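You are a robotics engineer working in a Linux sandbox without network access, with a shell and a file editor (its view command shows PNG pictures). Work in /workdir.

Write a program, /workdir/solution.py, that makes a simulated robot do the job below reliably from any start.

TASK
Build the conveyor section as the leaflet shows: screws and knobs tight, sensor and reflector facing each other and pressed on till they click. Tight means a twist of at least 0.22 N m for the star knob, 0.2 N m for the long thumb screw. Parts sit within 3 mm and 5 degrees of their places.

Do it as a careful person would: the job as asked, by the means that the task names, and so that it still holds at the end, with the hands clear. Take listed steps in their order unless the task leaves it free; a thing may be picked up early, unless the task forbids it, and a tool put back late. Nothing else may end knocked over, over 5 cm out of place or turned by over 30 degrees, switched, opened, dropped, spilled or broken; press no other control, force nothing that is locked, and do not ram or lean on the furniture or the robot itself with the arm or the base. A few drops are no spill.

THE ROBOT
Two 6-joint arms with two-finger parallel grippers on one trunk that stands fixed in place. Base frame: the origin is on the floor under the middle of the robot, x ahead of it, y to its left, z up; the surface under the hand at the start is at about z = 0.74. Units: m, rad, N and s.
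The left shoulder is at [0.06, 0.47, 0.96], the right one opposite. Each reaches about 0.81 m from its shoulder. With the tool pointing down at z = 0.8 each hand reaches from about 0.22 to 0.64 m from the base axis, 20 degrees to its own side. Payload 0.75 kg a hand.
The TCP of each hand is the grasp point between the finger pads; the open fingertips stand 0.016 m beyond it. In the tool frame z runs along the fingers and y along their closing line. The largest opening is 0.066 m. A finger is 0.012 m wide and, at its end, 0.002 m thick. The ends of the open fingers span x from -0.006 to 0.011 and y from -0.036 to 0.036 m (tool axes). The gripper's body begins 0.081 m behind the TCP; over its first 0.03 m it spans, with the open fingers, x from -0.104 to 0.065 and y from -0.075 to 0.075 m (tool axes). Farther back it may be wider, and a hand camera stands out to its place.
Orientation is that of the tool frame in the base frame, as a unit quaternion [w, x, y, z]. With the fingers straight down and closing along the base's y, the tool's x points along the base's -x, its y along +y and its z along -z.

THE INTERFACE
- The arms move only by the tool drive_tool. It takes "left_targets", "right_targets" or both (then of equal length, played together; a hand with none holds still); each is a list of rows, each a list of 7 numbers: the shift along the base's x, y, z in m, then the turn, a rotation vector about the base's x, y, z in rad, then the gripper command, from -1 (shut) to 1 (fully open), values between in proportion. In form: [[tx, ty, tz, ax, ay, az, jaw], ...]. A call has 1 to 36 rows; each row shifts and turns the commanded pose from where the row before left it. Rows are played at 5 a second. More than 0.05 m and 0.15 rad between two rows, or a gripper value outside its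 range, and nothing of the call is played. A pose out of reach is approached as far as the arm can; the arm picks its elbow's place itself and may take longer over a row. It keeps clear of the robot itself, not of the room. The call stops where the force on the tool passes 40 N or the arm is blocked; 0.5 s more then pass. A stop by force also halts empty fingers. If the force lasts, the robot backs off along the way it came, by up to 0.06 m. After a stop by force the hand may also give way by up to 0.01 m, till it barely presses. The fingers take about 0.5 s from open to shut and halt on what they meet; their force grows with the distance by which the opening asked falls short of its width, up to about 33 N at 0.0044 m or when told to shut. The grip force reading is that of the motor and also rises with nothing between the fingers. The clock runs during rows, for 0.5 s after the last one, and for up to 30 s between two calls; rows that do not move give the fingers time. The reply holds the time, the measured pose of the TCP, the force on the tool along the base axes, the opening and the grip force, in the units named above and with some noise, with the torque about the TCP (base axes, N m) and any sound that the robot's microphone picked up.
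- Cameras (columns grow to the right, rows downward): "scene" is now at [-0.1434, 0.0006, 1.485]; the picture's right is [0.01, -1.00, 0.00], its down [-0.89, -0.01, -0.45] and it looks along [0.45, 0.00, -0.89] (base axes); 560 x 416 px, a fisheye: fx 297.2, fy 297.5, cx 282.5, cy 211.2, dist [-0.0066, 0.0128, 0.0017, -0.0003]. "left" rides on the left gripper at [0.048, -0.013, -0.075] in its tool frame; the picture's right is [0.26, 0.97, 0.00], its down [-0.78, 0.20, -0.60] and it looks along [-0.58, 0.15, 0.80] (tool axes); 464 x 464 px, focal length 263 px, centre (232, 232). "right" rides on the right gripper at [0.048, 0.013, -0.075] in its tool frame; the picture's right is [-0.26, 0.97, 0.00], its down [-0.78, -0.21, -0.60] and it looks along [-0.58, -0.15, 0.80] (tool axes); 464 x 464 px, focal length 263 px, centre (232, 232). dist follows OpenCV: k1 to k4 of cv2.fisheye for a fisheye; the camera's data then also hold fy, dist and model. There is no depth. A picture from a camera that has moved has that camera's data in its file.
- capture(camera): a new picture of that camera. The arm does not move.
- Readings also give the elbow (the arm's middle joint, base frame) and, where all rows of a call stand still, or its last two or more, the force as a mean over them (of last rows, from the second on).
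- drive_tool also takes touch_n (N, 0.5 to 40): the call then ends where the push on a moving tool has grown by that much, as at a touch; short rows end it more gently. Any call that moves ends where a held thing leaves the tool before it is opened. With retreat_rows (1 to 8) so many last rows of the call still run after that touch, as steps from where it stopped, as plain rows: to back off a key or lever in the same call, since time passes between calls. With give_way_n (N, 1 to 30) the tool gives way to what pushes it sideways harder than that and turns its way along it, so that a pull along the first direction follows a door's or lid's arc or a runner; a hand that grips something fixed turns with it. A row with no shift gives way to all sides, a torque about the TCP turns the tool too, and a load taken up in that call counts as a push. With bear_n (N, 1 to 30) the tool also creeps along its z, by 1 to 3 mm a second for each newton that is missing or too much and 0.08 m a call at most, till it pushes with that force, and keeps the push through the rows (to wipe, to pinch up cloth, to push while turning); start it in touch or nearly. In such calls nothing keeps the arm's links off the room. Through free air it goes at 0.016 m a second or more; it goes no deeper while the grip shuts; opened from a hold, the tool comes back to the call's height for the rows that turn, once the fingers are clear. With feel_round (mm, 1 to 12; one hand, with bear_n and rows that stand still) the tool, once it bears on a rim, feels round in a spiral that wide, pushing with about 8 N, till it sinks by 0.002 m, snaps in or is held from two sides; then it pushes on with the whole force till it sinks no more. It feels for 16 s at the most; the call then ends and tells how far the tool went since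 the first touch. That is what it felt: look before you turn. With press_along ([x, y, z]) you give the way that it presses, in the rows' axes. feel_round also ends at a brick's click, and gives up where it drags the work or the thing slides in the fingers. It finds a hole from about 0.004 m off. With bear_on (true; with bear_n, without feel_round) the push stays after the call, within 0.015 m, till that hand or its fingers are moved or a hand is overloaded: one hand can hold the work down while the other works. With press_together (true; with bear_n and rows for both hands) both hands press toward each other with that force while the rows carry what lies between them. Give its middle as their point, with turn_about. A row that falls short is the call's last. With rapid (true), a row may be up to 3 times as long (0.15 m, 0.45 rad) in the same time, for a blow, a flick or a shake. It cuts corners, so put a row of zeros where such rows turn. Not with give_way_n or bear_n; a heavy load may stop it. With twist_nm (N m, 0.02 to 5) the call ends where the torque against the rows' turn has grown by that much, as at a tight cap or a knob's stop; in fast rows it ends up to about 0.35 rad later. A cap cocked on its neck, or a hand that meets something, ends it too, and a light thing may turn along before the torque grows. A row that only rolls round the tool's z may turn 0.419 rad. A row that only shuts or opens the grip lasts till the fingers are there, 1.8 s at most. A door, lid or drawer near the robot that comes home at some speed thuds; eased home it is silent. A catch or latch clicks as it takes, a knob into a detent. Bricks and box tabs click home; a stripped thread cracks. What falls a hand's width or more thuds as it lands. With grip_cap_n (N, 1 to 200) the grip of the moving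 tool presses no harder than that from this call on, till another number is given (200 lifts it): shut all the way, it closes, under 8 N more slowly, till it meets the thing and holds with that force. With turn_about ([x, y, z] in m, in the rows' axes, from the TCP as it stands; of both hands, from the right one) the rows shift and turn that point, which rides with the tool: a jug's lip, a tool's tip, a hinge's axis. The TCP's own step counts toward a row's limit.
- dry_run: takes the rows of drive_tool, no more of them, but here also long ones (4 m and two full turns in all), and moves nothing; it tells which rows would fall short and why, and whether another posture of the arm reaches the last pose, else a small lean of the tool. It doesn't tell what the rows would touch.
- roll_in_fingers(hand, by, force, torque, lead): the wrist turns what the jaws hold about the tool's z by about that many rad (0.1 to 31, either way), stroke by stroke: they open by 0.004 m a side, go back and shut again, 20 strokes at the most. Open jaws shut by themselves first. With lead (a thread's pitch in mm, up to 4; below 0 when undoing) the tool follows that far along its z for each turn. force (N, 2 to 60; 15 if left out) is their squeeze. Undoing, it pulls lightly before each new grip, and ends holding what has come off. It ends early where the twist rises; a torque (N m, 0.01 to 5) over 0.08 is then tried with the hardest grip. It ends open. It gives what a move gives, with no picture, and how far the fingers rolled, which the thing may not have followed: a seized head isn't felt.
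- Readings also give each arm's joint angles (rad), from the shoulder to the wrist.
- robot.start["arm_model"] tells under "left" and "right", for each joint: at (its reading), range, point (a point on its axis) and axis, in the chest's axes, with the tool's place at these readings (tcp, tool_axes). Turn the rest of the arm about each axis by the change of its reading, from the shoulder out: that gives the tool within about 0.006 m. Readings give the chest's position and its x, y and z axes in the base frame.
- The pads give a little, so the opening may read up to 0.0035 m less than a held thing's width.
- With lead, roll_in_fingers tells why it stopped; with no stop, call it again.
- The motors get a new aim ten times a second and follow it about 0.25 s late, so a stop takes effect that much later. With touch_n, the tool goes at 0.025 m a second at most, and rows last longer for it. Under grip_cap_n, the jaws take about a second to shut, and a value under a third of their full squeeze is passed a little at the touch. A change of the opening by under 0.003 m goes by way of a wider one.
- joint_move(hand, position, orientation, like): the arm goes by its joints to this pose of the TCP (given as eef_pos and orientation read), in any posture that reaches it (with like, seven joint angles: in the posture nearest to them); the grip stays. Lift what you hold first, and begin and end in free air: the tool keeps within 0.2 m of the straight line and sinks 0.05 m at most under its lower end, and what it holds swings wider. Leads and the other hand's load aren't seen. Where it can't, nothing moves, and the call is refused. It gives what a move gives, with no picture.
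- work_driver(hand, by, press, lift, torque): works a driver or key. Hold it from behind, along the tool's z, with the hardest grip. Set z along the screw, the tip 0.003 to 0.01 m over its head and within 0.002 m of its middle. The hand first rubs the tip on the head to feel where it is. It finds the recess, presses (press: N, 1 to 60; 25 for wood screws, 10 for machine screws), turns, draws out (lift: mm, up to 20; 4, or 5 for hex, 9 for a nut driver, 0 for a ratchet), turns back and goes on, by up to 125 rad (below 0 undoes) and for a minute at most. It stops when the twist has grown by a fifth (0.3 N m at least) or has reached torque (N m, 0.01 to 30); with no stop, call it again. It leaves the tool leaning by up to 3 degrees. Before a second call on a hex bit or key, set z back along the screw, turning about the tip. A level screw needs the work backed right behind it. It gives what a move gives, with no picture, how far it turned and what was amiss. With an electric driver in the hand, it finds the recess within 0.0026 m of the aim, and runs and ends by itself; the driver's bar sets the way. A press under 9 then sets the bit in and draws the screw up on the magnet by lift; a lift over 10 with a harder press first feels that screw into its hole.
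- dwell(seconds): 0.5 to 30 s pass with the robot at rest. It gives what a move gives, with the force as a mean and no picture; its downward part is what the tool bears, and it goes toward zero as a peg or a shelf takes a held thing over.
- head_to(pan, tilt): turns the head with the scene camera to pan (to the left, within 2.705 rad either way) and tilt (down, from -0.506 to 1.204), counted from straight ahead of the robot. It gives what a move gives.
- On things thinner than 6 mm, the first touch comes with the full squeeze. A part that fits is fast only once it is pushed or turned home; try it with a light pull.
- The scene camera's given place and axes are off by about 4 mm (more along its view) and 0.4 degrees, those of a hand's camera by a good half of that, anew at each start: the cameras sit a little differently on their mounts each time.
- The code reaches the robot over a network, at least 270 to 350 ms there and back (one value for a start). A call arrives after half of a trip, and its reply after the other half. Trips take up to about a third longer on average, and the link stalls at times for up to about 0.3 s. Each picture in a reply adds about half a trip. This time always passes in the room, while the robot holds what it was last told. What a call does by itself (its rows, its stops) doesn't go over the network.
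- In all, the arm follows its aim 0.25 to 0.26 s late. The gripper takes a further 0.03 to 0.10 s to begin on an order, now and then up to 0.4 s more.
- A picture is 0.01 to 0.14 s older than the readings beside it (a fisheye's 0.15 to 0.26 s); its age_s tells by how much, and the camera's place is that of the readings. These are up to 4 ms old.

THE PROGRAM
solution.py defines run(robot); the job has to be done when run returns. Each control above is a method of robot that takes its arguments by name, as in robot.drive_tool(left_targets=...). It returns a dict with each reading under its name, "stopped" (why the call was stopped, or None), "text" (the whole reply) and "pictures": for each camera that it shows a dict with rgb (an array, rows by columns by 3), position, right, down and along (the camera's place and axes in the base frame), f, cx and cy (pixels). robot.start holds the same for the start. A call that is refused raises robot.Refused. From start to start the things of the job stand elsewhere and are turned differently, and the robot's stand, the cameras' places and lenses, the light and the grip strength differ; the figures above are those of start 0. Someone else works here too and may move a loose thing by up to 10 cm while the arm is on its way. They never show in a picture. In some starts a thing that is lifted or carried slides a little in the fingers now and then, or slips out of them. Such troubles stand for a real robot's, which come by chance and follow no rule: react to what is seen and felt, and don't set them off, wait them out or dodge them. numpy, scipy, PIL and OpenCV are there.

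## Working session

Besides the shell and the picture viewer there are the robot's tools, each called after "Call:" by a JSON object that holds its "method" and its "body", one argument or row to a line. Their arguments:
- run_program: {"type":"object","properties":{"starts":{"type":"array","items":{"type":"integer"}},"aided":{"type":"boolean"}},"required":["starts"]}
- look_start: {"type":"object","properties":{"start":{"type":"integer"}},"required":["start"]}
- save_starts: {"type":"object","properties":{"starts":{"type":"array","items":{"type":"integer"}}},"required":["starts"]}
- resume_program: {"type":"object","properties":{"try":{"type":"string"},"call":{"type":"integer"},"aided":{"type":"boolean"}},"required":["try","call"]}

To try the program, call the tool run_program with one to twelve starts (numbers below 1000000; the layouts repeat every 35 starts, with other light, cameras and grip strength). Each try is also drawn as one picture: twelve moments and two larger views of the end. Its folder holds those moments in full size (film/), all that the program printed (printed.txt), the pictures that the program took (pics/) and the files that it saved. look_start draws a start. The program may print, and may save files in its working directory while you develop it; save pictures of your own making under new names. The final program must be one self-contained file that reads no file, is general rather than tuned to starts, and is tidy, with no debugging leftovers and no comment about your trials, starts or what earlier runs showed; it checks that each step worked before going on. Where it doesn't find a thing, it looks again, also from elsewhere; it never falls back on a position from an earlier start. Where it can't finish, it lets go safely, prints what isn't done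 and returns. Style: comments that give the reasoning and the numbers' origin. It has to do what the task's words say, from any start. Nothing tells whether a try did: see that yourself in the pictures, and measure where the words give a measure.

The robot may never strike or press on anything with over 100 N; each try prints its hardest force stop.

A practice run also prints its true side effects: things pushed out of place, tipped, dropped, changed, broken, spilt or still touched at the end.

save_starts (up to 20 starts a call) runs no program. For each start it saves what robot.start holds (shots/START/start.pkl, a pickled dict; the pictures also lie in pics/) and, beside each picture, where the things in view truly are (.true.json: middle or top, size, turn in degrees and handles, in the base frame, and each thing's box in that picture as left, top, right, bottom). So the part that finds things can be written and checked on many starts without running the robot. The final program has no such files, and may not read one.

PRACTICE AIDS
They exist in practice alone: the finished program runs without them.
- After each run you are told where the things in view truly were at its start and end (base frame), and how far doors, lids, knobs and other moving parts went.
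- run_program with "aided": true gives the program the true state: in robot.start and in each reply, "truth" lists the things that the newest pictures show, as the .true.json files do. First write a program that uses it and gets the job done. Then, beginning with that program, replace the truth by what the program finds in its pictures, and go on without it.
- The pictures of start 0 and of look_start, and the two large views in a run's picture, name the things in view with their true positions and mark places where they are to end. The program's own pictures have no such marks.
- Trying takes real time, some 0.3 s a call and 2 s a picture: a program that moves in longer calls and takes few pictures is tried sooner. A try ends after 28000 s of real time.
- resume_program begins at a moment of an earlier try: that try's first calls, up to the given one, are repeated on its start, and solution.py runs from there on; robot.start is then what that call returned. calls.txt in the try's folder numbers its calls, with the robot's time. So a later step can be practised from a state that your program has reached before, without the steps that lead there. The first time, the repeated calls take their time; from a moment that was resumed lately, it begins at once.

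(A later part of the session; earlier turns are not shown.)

```bash
cd /workdir; cat src/p1_math.py src/p2_vision.py
```

```text
import math
from collections import namedtuple
from functools import cached_property, lru_cache
from itertools import product

import cv2
import numpy as np
from scipy.spatial.transform import Rotation

MM = 0.001
DEG = math.pi / 180
TABLE = 0.74  # height of the bench, from the robot's description
EX, EY, EZ = np.eye(3)


# ---------------------------------------------------------------- geometry
# Poses are 4 x 4 matrices in the base frame unless their name says otherwise.

def rot(vector):
    if np.ndim(vector) > 1:
        return Rotation.from_rotvec(vector).as_matrix()
    return cv2.Rodrigues(np.asarray(vector, float))[0]


def rotvec(matrix):
    return Rotation.from_matrix(matrix).as_rotvec()


def pose(R=np.eye(3), p=(0, 0, 0)):
    T = np.eye(4)
    T[:3, :3], T[:3, 3] = R, p
    return T


def flat(x, y, yaw=0.0, z=TABLE):
    return pose(rot(EZ * yaw), (x, y, z))


def at(x=0, y=0, z=0, R=np.eye(3)):
    """A pose given in millimetres."""
    return pose(R, np.array([x, y, z]) * MM)


def inv(T):
    return pose(T[:3, :3].T, -T[:3, :3].T @ T[:3, 3])


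def carry(T, points):
    return np.asarray(points) @ T[:3, :3].T + T[:3, 3]


def shifted(T, step):
    return pose(T[:3, :3], T[:3, 3] + step)


def raised(T, height):
    return shifted(T, EZ * height)


def at_height(T, z):
    return raised(T, z - T[2, 3])


def spins(T, axis, degrees):
    """T turned about one of its own axes by each of these angles."""
    return [T @ pose(rot(axis * d * DEG)) for d in degrees]


def swivelled(T, point, turn):
    """T turned about a point by a rotation vector."""
    return pose(rot(turn), point) @ shifted(T, -point)


def nudged(T, d):
    """T shifted by d[:3] and turned about its own origin by d[3:], both in base axes."""
    return pose(rot(d[3:]) @ T[:3, :3], T[:3, 3] + d[:3])


def gap(A, B):
    """The nudge that takes B to A."""
    return np.r_[A[:3, 3] - B[:3, 3], rotvec(A[:3, :3] @ B[:3, :3].T)]


def norm(v):
    return float(np.linalg.norm(v))


def unit(v):
    v = np.asarray(v, float)
    return v / np.maximum(np.linalg.norm(v, axis=-1, keepdims=True), 1e-12)


def heading(T):
    return math.atan2(T[1, 0], T[0, 0])


def wrap(angle):
    return (angle + math.pi) % (2 * math.pi) - math.pi


def angle_between(a, b):
    return math.acos(np.clip(unit(a) @ unit(b), -1, 1))


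# ---------------------------------------------------------------- arm kinematics
# Link lengths and joint ranges are those of robot.start["arm_model"]. Joint angles
# here are six, and all count the same way round on both arms.

SIGN = {"left": 1, "right": -1}
UPPER_ARM, ELBOW_OFFSET, FOREARM, HAND = 0.3, 0.0595, 0.3, 0.1997
JOINT_LOW = np.array([-3.05, -1.81, 0.04, -3.05, -1.83, -3.05])
JOINT_HIGH = np.array([3.05, 1.22, 3.10, 3.05, 2.19, 3.05])
DOWN = np.diag([-1.0, 1.0, -1.0])


def forward(shoulder, q):
    """The tool's pose at joint angles q, and its Jacobian."""
    links = ((2, (0, 0, 0)), (1, (ELBOW_OFFSET, 0, UPPER_ARM)), (1, (0, 0, FOREARM)),
             (2, (0, 0, 0)), (1, (0, 0, 0)), (2, (0, 0, HAND)))
    R, p, points, axes = np.eye(3), shoulder, [], []
    for angle, (axis, link) in zip(q, links):
        points.append(p)
        axes.append(R[:, axis])
        c, s = math.cos(angle), math.sin(angle)
        R = R @ ([[c, -s, 0], [s, c, 0], [0, 0, 1]] if axis == 2 else [[c, 0, s], [0, 1, 0], [-s, 0, c]])
        p = p + R @ link
    return pose(R, p), np.vstack([np.cross(axes, p - np.array(points)).T, np.transpose(axes)])


def inverse(shoulder, T):
    """Joint angles for a tool pose with the elbow up; past its reach the arm is left nearly straight."""
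    w = T[:3, 3] - HAND * T[:3, 2] - shoulder
    upper, offset = math.hypot(ELBOW_OFFSET, UPPER_ARM), math.atan2(ELBOW_OFFSET, UPPER_ARM)
    bend = math.acos(np.clip((w @ w - upper ** 2 - FOREARM ** 2) / (2 * upper * FOREARM), -1, 0.998))
    swing = math.atan2(w[1], w[0])
    pitch = (math.atan2(math.hypot(w[0], w[1]), w[2]) - offset
             - math.atan2(FOREARM * math.sin(bend), upper + FOREARM * math.cos(bend)))
    W = (rot(EZ * swing) @ rot(EY * (pitch + bend + offset))).T @ T[:3, :3]
    return np.array([swing, pitch, bend + offset, math.atan2(W[1, 2], W[0, 2]),
                     math.acos(np.clip(W[2, 2], -1, 1)), math.atan2(W[2, 1], -W[2, 0])])


# ---------------------------------------------------------------- pictures and outlines

class Shape:
    """A thing's outline for edge matching, and the solids that can hide it. Sizes go in as mm."""

    def __init__(self, spacing):
        self.spacing = spacing
        self.points, self.tangents = np.zeros((0, 3)), np.zeros((0, 3))
        self.boxes, self.rods = [], []

    def path(self, *corners):
        for a, b in zip(np.array(corners[:-1], float), np.array(corners[1:], float)):
            count = max(1, round(norm(b - a) / self.spacing))
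            along = (np.arange(count)[:, None] + 0.5) / count
            self.points = np.vstack([self.points, (a + (b - a) * along) * MM])
            self.tangents = np.vstack([self.tangents, np.tile(unit(b - a), (count, 1))])

    def ring(self, centre, radius, axis=2):
        count = max(10, round(2 * math.pi * radius / self.spacing))
        turn = np.arange(count + 1) * 2 * math.pi / count
        circle = np.c_[np.cos(turn), np.sin(turn), 0 * turn] * radius / math.cos(math.pi / count)
        for a, b in zip(np.roll(circle, axis + 1, 1)[:-1] + centre, np.roll(circle, axis + 1, 1)[1:] + centre):
            self.points = np.vstack([self.points, (a + b) / 2 * MM])
            self.tangents = np.vstack([self.tangents, unit(b - a)])

    def box(self, a, b, edges=False):
        low, high = np.minimum(a, b), np.maximum(a, b)
        self.boxes.append((low * MM, high * MM))
        if edges:
            around = [(low[0], low[1]), (high[0], low[1]), (high[0], high[1]), (low[0], high[1])]
            for z in (low[2], high[2]):
                self.path(*[(*c, z) for c in around + around[:1]])
            for c in around:
                self.path((*c, low[2]), (*c, high[2]))

    def rod(self, start, length, radius, axis=2, rims=(), outline=True):
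        """A cylinder along one of the thing's axes; rims names the ends (0, 1) that show as edges."""
        count = max(2, round(length / self.spacing)) if outline else 0
        self.rods.append((np.array(start) * MM, length * MM, radius * MM, axis, count))
        for end in rims:
            self.ring(np.array(start) + np.eye(3)[axis] * length * end, radius, axis)

    def outline(self, eye):
        """Edge points with their tangents; a cylinder's two side lines depend on the eye's place."""
        points, tangents = [self.points], [self.tangents]
        for start, length, radius, axis, count in self.rods:
            along = np.eye(3)[axis]
            out = eye - start - along * (eye - start)[axis]
            cos = min(radius / max(norm(out), 1e-9), 1.0)
            line = start + np.outer((np.arange(count) + 0.5) / max(count, 1) * length, along)
            for side in (-1, 1):
                sideways = side * math.sqrt(1 - cos ** 2) * np.cross(along, unit(out))
                points.append(line + radius * (cos * unit(out) + sideways))
                tangents.append(np.tile(along, (count, 1)))
        return np.vstack(points), np.vstack(tangents)

    def hides(self, points, eye, grow=-0.4 * MM):
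        """Which points have one of the solids between them and the eye."""
        ray = eye - points
        ray = np.where(np.abs(ray) < 1e-9, 1e-9, ray)
        hidden = np.zeros(len(points), bool)
        if self.boxes:
            low, high = np.array(self.boxes).transpose(1, 0, 2)
            t0 = (low - grow - points[:, None]) / ray[:, None]
            t1 = (high + grow - points[:, None]) / ray[:, None]
            hidden |= (np.minimum(t0, t1).max(2).clip(0) < np.maximum(t0, t1).min(2).clip(None, 1)).any(1)
        for start, length, radius, axis, _ in self.rods:
            o, d = np.roll(points - start, -axis - 1, 1), np.roll(ray, -axis - 1, 1)
            a, b = (d[:, :2] ** 2).sum(1), (o[:, :2] * d[:, :2]).sum(1)
            root = np.sqrt((b ** 2 - a * ((o[:, :2] ** 2).sum(1) - (radius + grow) ** 2)).clip(0))
            t0, t1 = (-grow - o[:, 2]) / d[:, 2], (length + grow - o[:, 2]) / d[:, 2]
            enter = np.maximum((-b - root) / a, np.minimum(t0, t1)).clip(0)
            hidden |= enter < np.minimum((-b + root) / a, np.maximum(t0, t1)).clip(None, 1)
        return hidden

    def distance(self, points):
        """Each point's distance from the solids; 0 inside them."""
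        nearest = np.full(len(points), np.inf)
        if self.boxes:
            low, high = np.array(self.boxes).transpose(1, 0, 2)
            outside = np.maximum(low - points[:, None], points[:, None] - high).clip(0)
            nearest = np.sqrt((outside ** 2).sum(2).min(1))
        for start, length, radius, axis, _ in self.rods:
            o = np.roll(points - start, -axis - 1, 1)
            nearest = np.minimum(nearest, np.hypot((np.hypot(o[:, 0], o[:, 1]) - radius).clip(0),
                                                   np.maximum(-o[:, 2], o[:, 2] - length).clip(0)))
        return nearest

    @cached_property
    def bounds(self):
        corners = np.vstack([self.points] + [np.array(box) for box in self.boxes])
        return corners.min(0), corners.max(0)

    @cached_property
    def middle(self):
        return sum(self.bounds) / 2

    @cached_property
    def solids(self):
        """The corners of each solid."""
        corners = [np.array([(x, y, z) for x, y, z in product(*np.transpose(box))]) for box in self.boxes]
        circle = [(math.cos(a), math.sin(a)) for a in np.arange(12) * math.pi / 6]
        for start, length, radius, axis, _ in self.rods:
            corners.append(start + np.roll([(radius * c, radius * s, h) for c, s in circle for h in (0, length)], axis + 1, 1))
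        return corners

    @cached_property
    def size(self):
        return norm(self.bounds[1] - self.bounds[0])

    @cached_property
    def skin(self):
        """A thinned set of surface points, for collision checks."""
        points = np.vstack([self.outline(self.middle + eye)[0] for eye in np.eye(3)])
        return points[np.unique(np.round(points / 0.008), axis=0, return_index=True)[1]]


class View:
    """One picture with its camera's pose T (columns: right, down, along)."""

    EDGE = 0.02  # the slope of sqrt(brightness) per pixel at which an edge counts half

    def __init__(self, picture):
        self.rgb = np.asarray(picture["rgb"])
        self.focal = np.array([picture["f"], picture.get("fy", picture["f"])])
        self.centre = np.array([picture["cx"], picture["cy"]]) - 0.5
        self.fisheye = picture.get("dist")
        u, _, v = np.linalg.svd(np.c_[picture["right"], picture["down"], picture["along"]])
        self.T = pose(u @ v, picture["position"])
        self.blind = np.zeros(self.rgb.shape[:2], np.uint8)  # pixels that the fingers cover
        self.screens = []  # (shape, pose) of things known to stand in the view
        self.frame_score = 0.0
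        # Scaled to a like brightness, and the root evens out the grain of dark and bright parts.
        level = np.percentile(self.rgb[::4, ::4].max(2), 75)
        smooth = cv2.GaussianBlur(np.sqrt(self.rgb.astype(np.float32) * (0.6 / max(level, 30)) + 0.01), (0, 0), 0.7)
        self.gx = cv2.Sobel(smooth, -1, 1, 0, scale=1 / 8)
        self.gy = cv2.Sobel(smooth, -1, 0, 1, scale=1 / 8)
        self.maps = None

    def pixels(self, points):
        P = carry(inv(self.T), points)
        if self.fisheye is None:
            return P[..., :2] / np.maximum(P[..., 2:], 1e-3) * self.focal + self.centre
        radius = np.maximum(np.linalg.norm(P[..., :2], axis=-1, keepdims=True), 1e-9)
        angle = np.arctan2(radius, P[..., 2:])
        bent = angle * np.polyval([*self.fisheye[::-1], 1], angle ** 2)
        return P[..., :2] / radius * bent * self.focal + self.centre

    def sees(self, pixels):
        i = np.round(pixels).astype(int)
        ok = (i >= 2).all(-1) & (i < np.array(self.blind.shape[::-1]) - 2).all(-1)
        ok[ok] = self.blind[i[ok][:, 1], i[ok][:, 0]] == 0
        return ok

    def normals(self, points, tangents):
        along = unit(self.pixels(points + 1e-4 * tangents) - self.pixels(points))
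        return np.stack([-along[..., 1], along[..., 0]], -1)

    def cone(self, shape, T):
        """The direction in which a shape is seen, and roughly its angular radius."""
        ray = carry(T, shape.middle) - self.T[:3, 3]
        distance = norm(ray)
        return ray / distance, 0.6 * shape.size / distance

    def edges(self, shape, T):
        """The visible edge points of a shape at pose T, and their tangents."""
        eye = carry(inv(T), self.T[:3, 3])
        local, tangents = shape.outline(eye)
        points = carry(T, local)
        keep = np.flatnonzero(self.sees(self.pixels(points)))
        keep = keep[~shape.hides(local[keep], eye)]
        sight, size = self.cone(shape, T)
        for other, where in self.screens:
            other_sight, other_size = self.cone(other, where)
            if norm(sight - other_sight) < size + other_size and (other is not shape or norm(where[:3, 3] - T[:3, 3]) > 0.015):
                back = inv(where)
                keep = keep[~other.hides(carry(back, points[keep]), carry(back, self.T[:3, 3]), grow=0.5 * MM)]
        return points[keep], tangents[keep] @ T[:3, :3].T

    def match(self, pixels, normals, reach):
        """For each point the offset along its normal to the likeliest parallel edge, and that edge's weight."""
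        steps = np.arange(-reach - 1, reach + 1.01, 0.5)
        along = np.c_[normals[:, 1], -normals[:, 0]]
        gx = gy = 0
        for k in (-1.2, 0, 1.2):
            where = ((pixels + k * along)[:, None] + normals[:, None] * steps[:, None]).astype(np.float32)
            gx = gx + cv2.remap(self.gx, where, None, cv2.INTER_LINEAR) / 3
            gy = gy + cv2.remap(self.gy, where, None, cv2.INTER_LINEAR) / 3
        across, beside = (np.linalg.norm(gx * d[:, 0, None, None] + gy * d[:, 1, None, None], axis=2)
                          for d in (normals, along))
        g = (across - beside).clip(0)
        mid = g[:, 1:-1]
        weight = mid ** 2 / (mid ** 2 + self.EDGE ** 2) * (mid > g[:, :-2]) * (mid >= g[:, 2:])
        k = np.argmax(weight * np.exp(-0.5 * (steps[1:-1] / (0.6 * reach)) ** 2), 1)
        row = np.arange(len(pixels))
        a, b, c = g[row, k], g[row, k + 1], g[row, k + 2]
        peak = 0.25 * (a - c) / np.minimum(a - 2 * b + c, -1e-9)
        return steps[k + 1] + peak * (weight[row, k] > 0), weight[row, k]

    def agreement(self, points, tangents):
        """Mean edge strength under each of several outlines (first axis); quick and blurred, for searching."""
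        if self.maps is None:
            self.maps = []
            for turn in np.arange(8) * math.pi / 8:
                c, s = math.cos(turn), math.sin(turn)
                g = (np.linalg.norm(self.gx * c + self.gy * s, axis=2)
                     - 1.5 * np.linalg.norm(self.gy * c - self.gx * s, axis=2)).clip(0)
                self.maps.append(cv2.GaussianBlur(g * g / (g * g + self.EDGE ** 2), (0, 0), 1.6))
            self.maps = np.array(self.maps)
        middle = len(points) // 2
        normals = self.normals(points[middle], tangents)
        bins = np.round(np.arctan2(normals[:, 1], normals[:, 0]) / (math.pi / 8)).astype(int) % 8
        pixels = self.pixels(points)
        seen = self.sees(pixels)
        i = np.round(pixels).astype(int) * seen[..., None]
        return np.where(seen, self.maps[bins, i[..., 1], i[..., 0]], 0.08).mean(1)


class Fit:
    """A pose found by edge matching. score is the share of the outline that met an edge,
    count the number of visible outline points, and sureness the inverse covariance of a nudge."""

    def __init__(self, T, score=0.0, count=0, sureness=np.zeros((6, 6))):
        self.T, self.score, self.count, self.sureness = T, score, count, sureness


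def spread(shift_mm, turn_deg, axes=np.eye(3)):
    """Inverse covariance of a nudge with these deviations along and about the given axes."""
    W = np.zeros((6, 6))
    W[:3, :3] = axes @ np.diag(1 / (np.ones(3) * shift_mm * MM) ** 2) @ axes.T
    W[3:, 3:] = axes @ np.diag(1 / (np.ones(3) * turn_deg * DEG) ** 2) @ axes.T
    return W


def robust_step(J, offsets, weights, reach, prior, pull):
    """Weighted least squares that discounts stray matches. Neighbouring points err alike,
    so each counts as if it were only good to the search reach."""
    step = np.zeros(J.shape[1])
    for _ in range(4):
        w = weights / (1 + ((offsets - J @ step) / (0.4 * reach)) ** 2) / reach ** 2
        step = np.linalg.solve((J.T * w) @ J + prior, (J.T * w) @ offsets + prior @ pull)
    return step, weights * np.exp(-0.5 * ((offsets - J @ step) / 0.8) ** 2), (J.T * w) @ J


def fit(view, shape, T, prior, expected=None, reaches=(6, 4, 3, 2, 1.5, 1.5)):
    """Pulls a shape from pose T onto the picture's edges, held to the expected pose by the prior."""
    expected = T if expected is None else expected
    for reach in reaches:
        points, tangents = view.edges(shape, T)
        if len(points) < 12:
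            return Fit(T)
        pixels, normals = view.pixels(points), view.normals(points, tangents)
        offsets, weights = view.match(pixels, normals, reach)
        J = np.stack([((view.pixels(points + 1e-5 * e) - pixels) * normals).sum(1) / 1e-5 for e in np.eye(3)], 1)
        J = np.c_[J, np.cross(points - T[:3, 3], J)]
        step, met, sureness = robust_step(J, offsets, weights, reach, prior, gap(expected, T))
        T = nudged(T, step)
    # Many parallel edges count little more than a few, or the sides of a long thing would outvote its ends.
    crowding = 0.02 + ((normals @ normals[::1 + len(points) // 100].T) ** 8).mean(1)
    return Fit(T, float(np.average(met, weights=crowding ** -0.8)), len(points), sureness)


def search(view, shape, T, span, turns, keep=4):
    """The likeliest poses among T slid up to span over the table and turned about the vertical."""
    step = 2.5 * norm(T[:3, 3] - view.T[:3, 3]) / view.focal[0]  # the edge maps are that many pixels wide
    grid = np.arange(-math.ceil(span / step), math.ceil(span / step) + 1) * step
    slides = np.array([(x, y, 0) for x in grid for y in grid])
    middle = carry(T, shape.middle)
    found = []
    for turn in turns:
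        turned = swivelled(T, middle, EZ * turn)
        points, tangents = view.edges(shape, turned)
        if len(points) >= 12:
            some = slice(None, None, 1 + len(points) // 160)
            scores = view.agreement(points[some] + slides[:, None], tangents[some])
            for _ in range(keep):
                k = np.argmax(scores)
                found.append((scores[k], turn, slides[k], shifted(turned, slides[k])))
                scores[np.linalg.norm(slides - slides[k], axis=1) < 2.5 * step] = -1
    size = np.ptp(shape.points, axis=0).max() / 2
    chosen = []
    for _, turn, slide, where in sorted(found, key=lambda f: -f[0]):
        if len(chosen) < keep and all(norm(slide - s) + abs(wrap(turn - t)) * size > 2.4 * step for t, s, _ in chosen):
            chosen.append((turn, slide, where))
    return [where for _, _, where in chosen]


def search_aim(view, shape, T, keep=6):
    """The likeliest poses if the camera is aimed up to 7 degrees otherwise than it reads."""
    points, tangents = view.edges(shape, T)
    if len(points) < 12:
        return []
    some, eye = slice(None, None, 1 + len(points) // 250), view.T[:3, 3]
    grid = np.arange(-32, 33, 2.5) / view.focal[0]
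    turns = np.array([(a, b, c * DEG) for a in grid for b in grid for c in (-6, -4, -2, 0, 2, 4, 6)])
    Rs = rot(turns @ view.T[:3, :3].T)
    scores = view.agreement(np.einsum("kij,nj->kni", Rs, points[some] - eye) + eye, tangents[some])
    found = []
    for _ in range(keep):
        k = np.argmax(scores)
        found.append(pose(Rs[k], eye - Rs[k] @ eye) @ T)
        scores[np.linalg.norm((turns - turns[k])[:, :2], axis=1) < 7 / view.focal[0]] = -1
    return found
```

```bash
cd /workdir; cat src/p3_parts.py src/p4_overview.py
```

```text
# ---------------------------------------------------------------- the parts
# Sizes (mm) were measured by fitting these outlines to close hand-camera pictures.

SLOTS = [-148 + 50 * k for k in range(6)]  # along the frame, whose x points to the end plate
WALL_Y, WALL_TOP, AXLE_Z = 77, 56, 45.3
GUIDE_PIN, STUD, SENSOR_PIN = -123, -23, 77
STUD_TOP, SENSOR_PIN_TOP = 88, 90
PLATE_TOP, HOLE_X, HOLE_Y = 42, 157, 36


def frame_shape():
    s = Shape(5)
    for m in (-1, 1):
        inner, outer, back = m * 65.8, m * 88, m * 80  # a wall's two faces, and the back of its slots
        s.box((-173, inner, 7.5), (173, outer, 41.3))
        s.box((-173, back, 39), (127, outer, WALL_TOP))
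        s.path((173, outer, 7.5), (-173, outer, 7.5), (-173, outer, WALL_TOP), (127, outer, WALL_TOP),
               (127, outer, 41.3), (173, outer, 41.3), (173, outer, 7.5))
        s.path((127, inner, 7.5), (-173, inner, 7.5), (-173, inner, WALL_TOP), (-173, outer, WALL_TOP))
        s.path((127, inner, 41.3), (127, inner, WALL_TOP), (127, outer, WALL_TOP))
        ends = [-173] + [x + e * 7.5 for x in SLOTS for e in (-1, 1)] + [127]
        for a, b in zip(ends[::2], ends[1::2]):
            s.path((a, inner, WALL_TOP), (b, inner, WALL_TOP))
            s.box((a, inner, 39), (b, outer, WALL_TOP))
            s.box((max(a - 2.8, -173), inner, 39), (min(b + 2.8, 127), outer, 52))
        for x in SLOTS:
            s.path((x - 7.5, back, WALL_TOP), (x + 7.5, back, WALL_TOP))
            s.path((x - 4.7, inner, 41.3), (x + 4.7, inner, 41.3))
            for e in (-1, 1):
                s.path((x + e * 7.5, back, WALL_TOP), (x + e * 7.5, inner, WALL_TOP),
                       (x + e * 4.7, inner, 52), (x + e * 4.7, inner, 41.3))
                s.path((x + e * 4.7, inner, 52), (x + e * 4.7, back, 52))
        for x, top, radius in ((GUIDE_PIN, 76.5, 3.75), (STUD, STUD_TOP, 3.6), (SENSOR_PIN, SENSOR_PIN_TOP, 3.75)):
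            s.rod((x, m * WALL_Y, WALL_TOP), top - WALL_TOP - 0.8, radius)
            s.ring((x, m * WALL_Y, top - 0.5), radius - 0.3)
        s.ring((HOLE_X, m * HOLE_Y, PLATE_TOP), 4)
    for x in (-155, -23):  # cross members
        s.box((x - 12, -66, 9), (x + 12, 66, 25.5))
        for e in (-12, 12):
            for z in (9, 25.5):
                s.path((x + e, -66, z), (x + e, 66, z))
    s.box((127, -67, 9), (173, 67, PLATE_TOP))
    s.path((127, -66, PLATE_TOP), (127, 66, PLATE_TOP))
    s.path((173, -88, PLATE_TOP), (173, 88, PLATE_TOP))
    return s


def roller_shape(half=61, radius=14, axle=3.6, end=78):
    s = Shape(3)
    s.rod((-half, 0, 0), 2 * half, radius, axis=0, rims=(0, 1))
    s.rod((-end, 0, 0), end - half, axle, axis=0, rims=(0,))
    s.rod((half, 0, 0), end - half, axle, axis=0, rims=(1,))
    return s


def rail_shape(half=146, width=11, height=22, hole=4.5):
    s = Shape(4)
    s.box((-half, -width, 0), (half, width, height), edges=True)
    for x in (-100, 0, 100):
        s.ring((x, 0, height), hole)
    return s


def stop_shape(front=-22, wall=-14, back=14, base=8, half=55.8, top=44, hole=4.3, pad=-26, low=15, high=39, side=51):
    """The end stop, with its origin under the middle between its holes and its bumper toward -x."""
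    s = Shape(3)
    profile = [(front, 0), (front, top), (wall, top), (wall, base), (back, base), (back, 0)]
    s.box((front, -half, 0), (wall, half, top))
    s.box((front, -half, 0), (back, half, base))
    s.box((pad, -side, low), (front + 1, side, high))
    for m in (-1, 1):
        s.path(*[(x, m * half, z) for x, z in profile + profile[:1]])
        s.ring((0, m * HOLE_Y, base), hole)
    for x, z in profile:
        s.path((x, -half, z), (x, half, z))
    s.path((pad, -side, high), (pad, -side, low), (pad, side, low), (pad, side, high))
    return s


def screw_shape(thread=16, neck=57, length=71, core=3.8, shank=6.9, head=12.6):
    """The thumb screw, standing on its tip."""
    s = Shape(2)
    s.rod((0, 0, 0), thread, core, rims=(0,))
    s.rod((0, 0, thread), neck - thread, shank, rims=(0,))
    s.rod((0, 0, neck), length - neck, head, rims=(0, 1))
    return s


def knob_shape(hub=8.7, under=15.4, rim=22.8, top=25, mean=16.96, lobe=2.36, face=0.88, recess=0.32):
    """The star knob, with one of its five lobes toward x. Its top face and recess are smaller stars."""
    s = Shape(3)
    s.rod((0, 0, 0), under, hub, rims=(0,))
    turn = np.linspace(0, 2 * math.pi, 51)
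    star = (mean + lobe * np.cos(5 * turn))[:, None] * np.c_[np.cos(turn), np.sin(turn)]
    for outline, z in ((star, under), (star, rim), (star * face, top), (star[::2] * recess, top)):
        s.path(*[(x, y, z) for x, y in outline])
    for size, low, high in ((1, under, rim), (face, rim, top)):
        s.rod((0, 0, low), high - low, size * (mean - lobe) - 0.3, outline=False)
        for tip in star[:50:10]:
            s.rod((*size * (tip - 6 * unit(tip)), low), high - low, size * 5.8, outline=False)
    return s


def eye_shape(socket=10, under=14, half=9.7, wide=11.5, top=39.4, tip=8.8, tail=-6.1, wing=7.4):
    """The light sensor or its reflector, facing x like the white arrow on its top."""
    s = Shape(2)
    s.rod((0, 0, 0), under, socket, rims=(0,))
    s.box((-half, -wide, under), (half, wide, top), edges=True)
    s.path((tip, 0, top), (tail, wing, top), (tail, -wing, top), (tip, 0, top))
    return s


def block_shape():
    s = Shape(4)
    s.box((-60, -25, 0), (60, 25, 20), edges=True)
    for x in (-35, 35):
        s.ring((x, 0, 20), 4.3)
    return s


def leaflet_shape():
    """An A3 board, with its origin in the middle of its lower edge."""
    s = Shape(10)
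    s.box((0, -210, 0), (6, 210, 297))
    s.path((0, -210, 0), (0, 210, 0), (0, 210, 297), (0, -210, 297), (0, -210, 0))
    return s


FRAME = frame_shape()
PAD = np.array([3, 0, 10]) * MM  # the middle of the finger pads in the tool frame


class Kind:
    """A kind of thing: how it looks, lies and is gripped.

    rest: its pose when it lies on the table at x = y = yaw = 0.
    turns: how many like poses it has in a full turn on the table."""

    def __init__(self, name, shape, rest, turns, grasps=()):
        self.name, self.shape, self.rest, self.turns = name, shape, rest, turns
        self.lobes = range(-32, 33, 8) if turns == 5 else [0]  # turns to try where only its outline tells them apart
        self.grasps = sorted(grasps, key=lambda g: abs(g.lean))

    def freedom(self, span):
        """The prior for fitting it as it lies. A screw may rest on its tip or on its shoulder."""
        rise, tilt = (1.5, 2) if self is SCREW else (0.7, 0.3)
        return spread((span / MM, span / MM, rise), (tilt, tilt, 20))

    def rests(self, T):
        """The heights at which it may lie: a roller in its rack is 8 mm higher than one on the table."""
        if self is ROLLER and T[2, 3] < TABLE + 0.03:
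            return [at_height(T, TABLE + z * MM) for z in (22, 14)]
        return [T]

    def lying(self, x, y, yaw):
        """Its pose on the table with its middle over x, y."""
        T = flat(0, 0, yaw) @ self.rest
        return shifted(T, np.r_[[x, y] - carry(T, self.shape.middle)[:2], 0])

    def alike(self, T):
        """Poses that come to the same as T, since the part is round or alike at both ends."""
        if self is ROLLER:
            return [S for end in spins(T, EZ, (0, 180)) for S in spins(end, EX, range(-42, 43, 6))]
        return spins(T, EZ, range(0, 360, {SCREW: 12, KNOB: 30, RAIL: 180}.get(self, 360)))


# tool: the tool's pose in the part's frame. skews: by how many degrees the open fingers may come at it askew.
Grasp = namedtuple("Grasp", "tool width cost lean skews")


def grasps(point, width, yaws=(0, 180), leans=range(-60, 43, 6), cost=0.0, skews=(0,)):
    """Grasps with this point (mm) between the pads. The tool points along the part's -z, turned by
    each yaw and then leant about its closing line by each lean (degrees)."""
    turns = [(rot(EZ * yaw * DEG) @ DOWN @ rot(EY * lean * DEG), lean) for yaw in yaws for lean in leans]
    return [Grasp(pose(R, np.array(point) * MM - R @ PAD), width * MM, cost, lean, skews) for R, lean in turns]


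ROLLER = Kind("roller", roller_shape(), at(z=14), 2, grasps((0, 0, 0), 28, skews=(0, -22, 22, -42, 42)))
RAIL = Kind("guide rail", rail_shape(), at(), 2,
            [g for x in (-30, -15, 0, 15, 30) for g in grasps((x, 0, 13), 22, cost=abs(x) / 25)])
STOP = Kind("end stop", stop_shape(), at(), 1, grasps((-20, 0, 33), 12, (90, 270), skews=(0, -20, 20, -40, 40)))
# The screw lies on its head's rim and its tip. It is gripped with the camera on the tip's side.
SCREW = Kind("thumb screw", screw_shape(), at(z=3.5, R=rot(EY * 82 * DEG)), 1,
             grasps((0, 0, 64), 25, [0], range(-106, -39, 6))
             + grasps((-2, 0, 34), 14, [0], range(-124, -63, 6), 1.5, (0, -25, 25, -45, 45)))
# The knob is gripped with its axis on the tool's, so that the wrist alone can turn it.
KNOB = Kind("star knob", knob_shape(), at(), 5, grasps((-3, 0, 19.5), 35, [0]))
EYE_GRASPS = (grasps((0, 0, 30), 24, skews=(0, -12, 12))
              + grasps((0, 0, 34), 21, (90, 270), cost=0.3, skews=(0, -12, 12)))
SENSOR = Kind("light sensor", eye_shape(), at(), 1, EYE_GRASPS)
REFLECTOR = Kind("reflector", SENSOR.shape, at(), 1, EYE_GRASPS)
BASE = Kind("frame", FRAME, at(), 1)
BLOCK = Kind("wooden block", block_shape(), at(), 2)
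LEAFLET = Kind("leaflet", leaflet_shape(), at(z=5, R=rot(EY * 30 * DEG)), 1)

# How many there are of each kind, and the merit (see Overview) that parts true finds from false ones.
STOCK = {RAIL: (2, 0.33), STOP: (1, 0.25), BLOCK: (1, 0.24), ROLLER: (6, 0.22),
         SENSOR: (1, 0.1), REFLECTOR: (1, 0.17), SCREW: (2, 0.22), KNOB: (2, 0.24)}


class Thing:
    """Something on the bench. seat is its pose in the frame's axes, while it rests on the frame."""

    def __init__(self, kind, T):
        self.kind, self.shape, self.name, self.T, self.seat = kind, kind.shape, kind.name, T, None

    @property
    def centre(self):
        return carry(self.T, self.shape.middle)

# ---------------------------------------------------------------- finding things in a wide view

CELL = 0.003
GRID = np.stack(np.meshgrid(np.arange(0.18, 0.95, CELL), np.arange(-0.81, 0.81, CELL), indexing="ij"), -1)


def blur(a, sigma):
    return cv2.GaussianBlur(a.astype(np.float32), (0, 0), sigma)


def grown(mask, cells):
    return cv2.dilate(mask.astype(np.uint8), cv2.getStructuringElement(cv2.MORPH_ELLIPSE, (2 * cells + 1,) * 2)) > 0


def ramp(value, low, high):
    return ((value - low) / (high - low)).clip(0, 1)


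def level(points, height):
    """Points of the plan, at a height over the table."""
    return np.concatenate([points, np.full((*points.shape[:-1], 1), TABLE + height)], -1)


@lru_cache(maxsize=None)
def footprint(kind, yaw):
    """The cells under a lying part, in a window round its middle."""
    half = round(kind.shape.size / 2 / CELL) + 8
    if yaw:
        turn = cv2.getRotationMatrix2D((half, half), yaw / DEG, 1)
        return cv2.warpAffine(footprint(kind, 0).astype(np.float32), turn, (2 * half + 1,) * 2) > 0.5
    window = np.stack(np.meshgrid(*[np.arange(-half, half + 1) * CELL] * 2, indexing="ij"), -1)
    back = inv(kind.lying(0, 0, 0))
    return kind.shape.hides(carry(back, level(window, 0).reshape(-1, 3)), carry(back, 99 * EZ), 0).reshape(2 * half + 1, -1)


def cells_under(solids):
    cells = np.zeros(GRID.shape[:2], bool)
    for shape, T in solids:
        for corners in shape.solids:
            outline = np.round((carry(T, corners)[:, :2] - GRID[0, 0]) / CELL).astype(np.int32)
            cv2.fillConvexPoly(cells.view(np.uint8), cv2.convexHull(outline[:, ::-1].copy()), 1)
    return cells


def overlap(image, mask):
    """The mean of an image under a mask, for every place of the mask."""
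    return cv2.filter2D(image.astype(np.float32), -1, mask / mask.sum(), borderType=cv2.BORDER_CONSTANT)


class Overview:
    """What stands out from the bench in a picture. The bench's colour changes smoothly with light and
    sheen, so it is followed outward from its bluest-green patches for as long as no edge is met."""

    def __init__(self, view, bench=None):
        """bench: the cells of the bench's top, if they are known already."""
        self.view = view
        r, g, b = np.moveaxis(np.log(view.rgb.astype(np.float32) + 10), -1, 0)
        colour = blur(np.stack([(r + g + b) / 3, r - g, g - b], -1), 0.6)
        soft = blur(colour, 0.9)
        slope = np.hypot(cv2.Sobel(soft, -1, 1, 0), cv2.Sobel(soft, -1, 0, 1)).max(2) / 8
        central = self.covered((np.abs(GRID - (0.55, 0)) < (0.22, 0.6)).all(2) if bench is None else bench) & (slope < 0.03)
        if central.sum() < 200:
            central = slope <= np.median(slope)
        teal = central & (colour[..., 1] < np.percentile(colour[central][:, 1], 20) + 0.15)
        teal &= np.abs(colour[..., 2] - np.median(colour[teal][:, 2])) < 0.12
        bare = teal = ~grown(~teal, 1)
        for _ in range(12):
            small = cv2.resize(np.dstack([colour * bare[..., None], bare]), None, fx=0.5, fy=0.5,
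                               interpolation=cv2.INTER_AREA)
            small = blur(small, 1.8) + 0.02 * blur(small, 6) + 1e-4 * small.mean((0, 1))
            bright, red, yellow = np.moveaxis(colour - cv2.resize(small[..., :3] / small[..., 3:], r.shape[::-1]), -1, 0)
            # Grey parts differ from the bench by 0.25 to 0.4 in log red over green; shadows darken it by up to 0.5.
            odd = np.max([red / 0.22, bright / 0.4, -bright / 0.75, np.abs(yellow) / 0.25], 0).clip(0, 1)
            smooth = (odd < 0.4) & (slope < 0.04) & (view.blind == 0)
            patches = cv2.connectedComponents(smooth.astype(np.uint8), connectivity=4)[1]
            bare = np.isin(patches, patches[teal]) & smooth
        self.bare = self.plan(bare | (odd < 0.4) & grown(bare, 2) & (bright > -0.2), 0) > 0.5
        self.odd = odd
        plain = odd * ramp(np.abs(yellow), 0.4, 0.25)
        warm = ramp(yellow, 0.1, 0.25)  # strong light washes the colours out, so these are lenient
        self.signs = {BASE: odd, LEAFLET: odd, ROLLER: plain, RAIL: plain * ramp(bright, -0.2, 0.4),
                      STOP: odd * (0.4 + 0.3 * warm + 0.3 * ramp(yellow, 0.4, 0.7)), BLOCK: odd * (0.55 + 0.45 * warm),
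                      SENSOR: ramp(yellow, -0.08, -0.3), REFLECTOR: warm * ramp(red, 0.35, 0.7),
                      KNOB: plain * ramp(bright, 0.7, 0.2), SCREW: np.maximum(plain, ramp(bright, -0.3, -0.7))}
        if bench is None:
            hull = cv2.convexHull(np.argwhere(self.bare | (np.abs(GRID - (0.55, 0)) < 0.01).all(2))[:, ::-1].astype(np.int32))
            bench = ~grown(cv2.fillConvexPoly(np.zeros(self.bare.shape, np.uint8), hull, 1) == 0, 2)
        self.bench, self.on_bench = bench, self.covered(bench)
        self.open = view.blind == 0  # pixels that are not yet accounted for

    def covered(self, cells):
        """The pixels that show these cells of the table."""
        pixels = self.view.pixels(level(GRID[cells], 0))
        mask = np.zeros(self.view.blind.shape, bool)
        mask[tuple(np.round(pixels[self.view.sees(pixels)]).astype(int).T[::-1])] = True
        return ~grown(~grown(mask, 4), 4)

    def plan(self, image, height):
        """An image of the picture's size, laid out on GRID at a height over the table."""
        pixels = self.view.pixels(level(GRID, height)).astype(np.float32)
        return cv2.remap(image.astype(np.float32), pixels, None, cv2.INTER_LINEAR)

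    def silhouette(self, shape, T):
        mask = np.zeros(self.view.blind.shape, np.uint8)
        for corners in shape.solids:
            pixels = self.view.pixels(carry(T, corners)).clip(-2000, 2500)
            cv2.fillConvexPoly(mask, cv2.convexHull(np.round(pixels).astype(np.int32)), 1)
        return mask > 0

    def account_for(self, solids, margin=2):
        for shape, T in solids:
            self.open = self.open & ~grown(self.silhouette(shape, T), margin)

    def guesses(self, kind, keep, allowed):
        """The likeliest poses of a lying part: its colour fills its footprint, and the bench shows round it."""
        height = carry(kind.lying(0, 0, 0), kind.shape.middle)[2] - TABLE + 0.006 * (kind is ROLLER)
        inside, around = (self.plan(a * self.open * self.on_bench, height) for a in (self.signs[kind], self.odd))
        best, yaws = np.zeros(inside.shape), np.zeros(inside.shape)
        for yaw in np.arange(0, math.pi, max(0.015 / kind.shape.size, 4 * DEG)) if kind.shape.size > 0.07 else [0]:
            body = footprint(kind, yaw)
            score = overlap(inside, body) * (1 - 0.7 * overlap(around, grown(body, 4 if kind is ROLLER else 6) & ~grown(body, 1)))
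            yaws[score > best] = yaw
            best = np.maximum(best, score)
        best *= allowed
        while keep and best.max() > 0.12:
            k = np.unravel_index(np.argmax(best), best.shape)
            yield raised(kind.lying(*GRID[k], yaws[k]), 0.006 * (kind is ROLLER))
            best[np.linalg.norm((GRID - GRID[k]) @ rot(EZ * yaws[k])[:2, :2] / (0.02 + kind.shape.size / 6, 0.025), axis=2) < 1] = 0
            keep -= 1

    def blocked(self):
        """The cells beyond the bench or under something that is not accounted for. Shadows stand out less than that."""
        return grown(~grown(self.plan(self.odd * self.open, 0.004) < 0.85, 1), 1) | ~self.bench

    def find_large(self, kind, x, turns):
        """The frame or the leaflet, by its edges alone, anywhere near the middle of the bench."""
        starts = search(self.view, kind.shape, kind.lying(x, 0.03, 0), 0.24, np.array(turns) * DEG, 8)
        fits = [fit(self.view, kind.shape, T, kind.freedom(0.02), reaches=(4, 2.5, 1.5, 1.5)) for T in starts]
        best = max(fits, key=lambda f: f.score * self.tint(kind, f.T), default=Fit(None))
        if kind is BASE and best.count:  # end for end it looks much the same, so that is always tried too
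            turned = search(self.view, FRAME, best.T, 0.008, [math.pi], 3)
            fits = [best] + [fit(self.view, FRAME, T, kind.freedom(0.02), reaches=(4, 2.5, 1.5, 1.5)) for T in turned]
            best = max(fits, key=lambda f: f.score)
        return best

    def find(self, kind, keep, allowed):
        """Edge fits of a lying part round the likeliest places."""
        step = min(0.008 / kind.shape.size, 12 * DEG)
        if kind.shape.size < 0.1:
            span, turns = 0.3 * kind.shape.size, np.arange(0, 2 * math.pi / kind.turns, step)
        else:
            span, turns = 0.015, [k * step + half for k in range(-3, 4) for half in (0, math.pi)[:3 - kind.turns]]
        for guess in self.guesses(kind, keep, allowed):
            yield max((fit(self.view, kind.shape, T, kind.freedom(span), reaches=(4, 2.5, 1.5, 1.5))
                       for rest in kind.rests(guess) for T in search(self.view, kind.shape, rest, span, turns, 4)),
                      key=lambda f: f.score, default=Fit(guess))

    def tint(self, kind, T):
        """How much of a part's silhouette has its colour and is not yet accounted for.
        A part may overhang the bench, but the floor there tells less."""
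        mask = self.silhouette(kind.shape, T) & (self.view.blind == 0)
        return float((self.signs[kind] * self.open * (0.5 + 0.5 * self.on_bench))[mask].mean()) if mask.any() else 0.0

    def merit(self, kind, found):
        """How well a fit stands for a part that is seen whole: its edges match, it has the colour, and the bench
        shows beyond both its ends. (An outline also fits on a piece of something longer, but then that goes on.)"""
        mask = self.silhouette(kind.shape, found.T)
        if not found.count or self.view.sees(self.view.pixels(carry(found.T, kind.shape.skin))).mean() < 0.97:
            return 0.0
        unseen = self.view.blind > 0
        ring = grown(mask, 6) & ~grown(mask, 2) & (self.open & self.on_bench | unseen)
        body = np.argwhere(mask)
        lengthwise = np.linalg.eigh(np.cov(body.T))[1][:, 1]
        along, odd = np.argwhere(ring) @ lengthwise, np.maximum(self.odd, unseen)[ring]
        ends = along < (body @ lengthwise).min() + 1, along > (body @ lengthwise).max() - 1
        return found.score * self.tint(kind, found.T) * (1 - max(odd[end].sum() / (end.sum() + 3) for end in ends))
```

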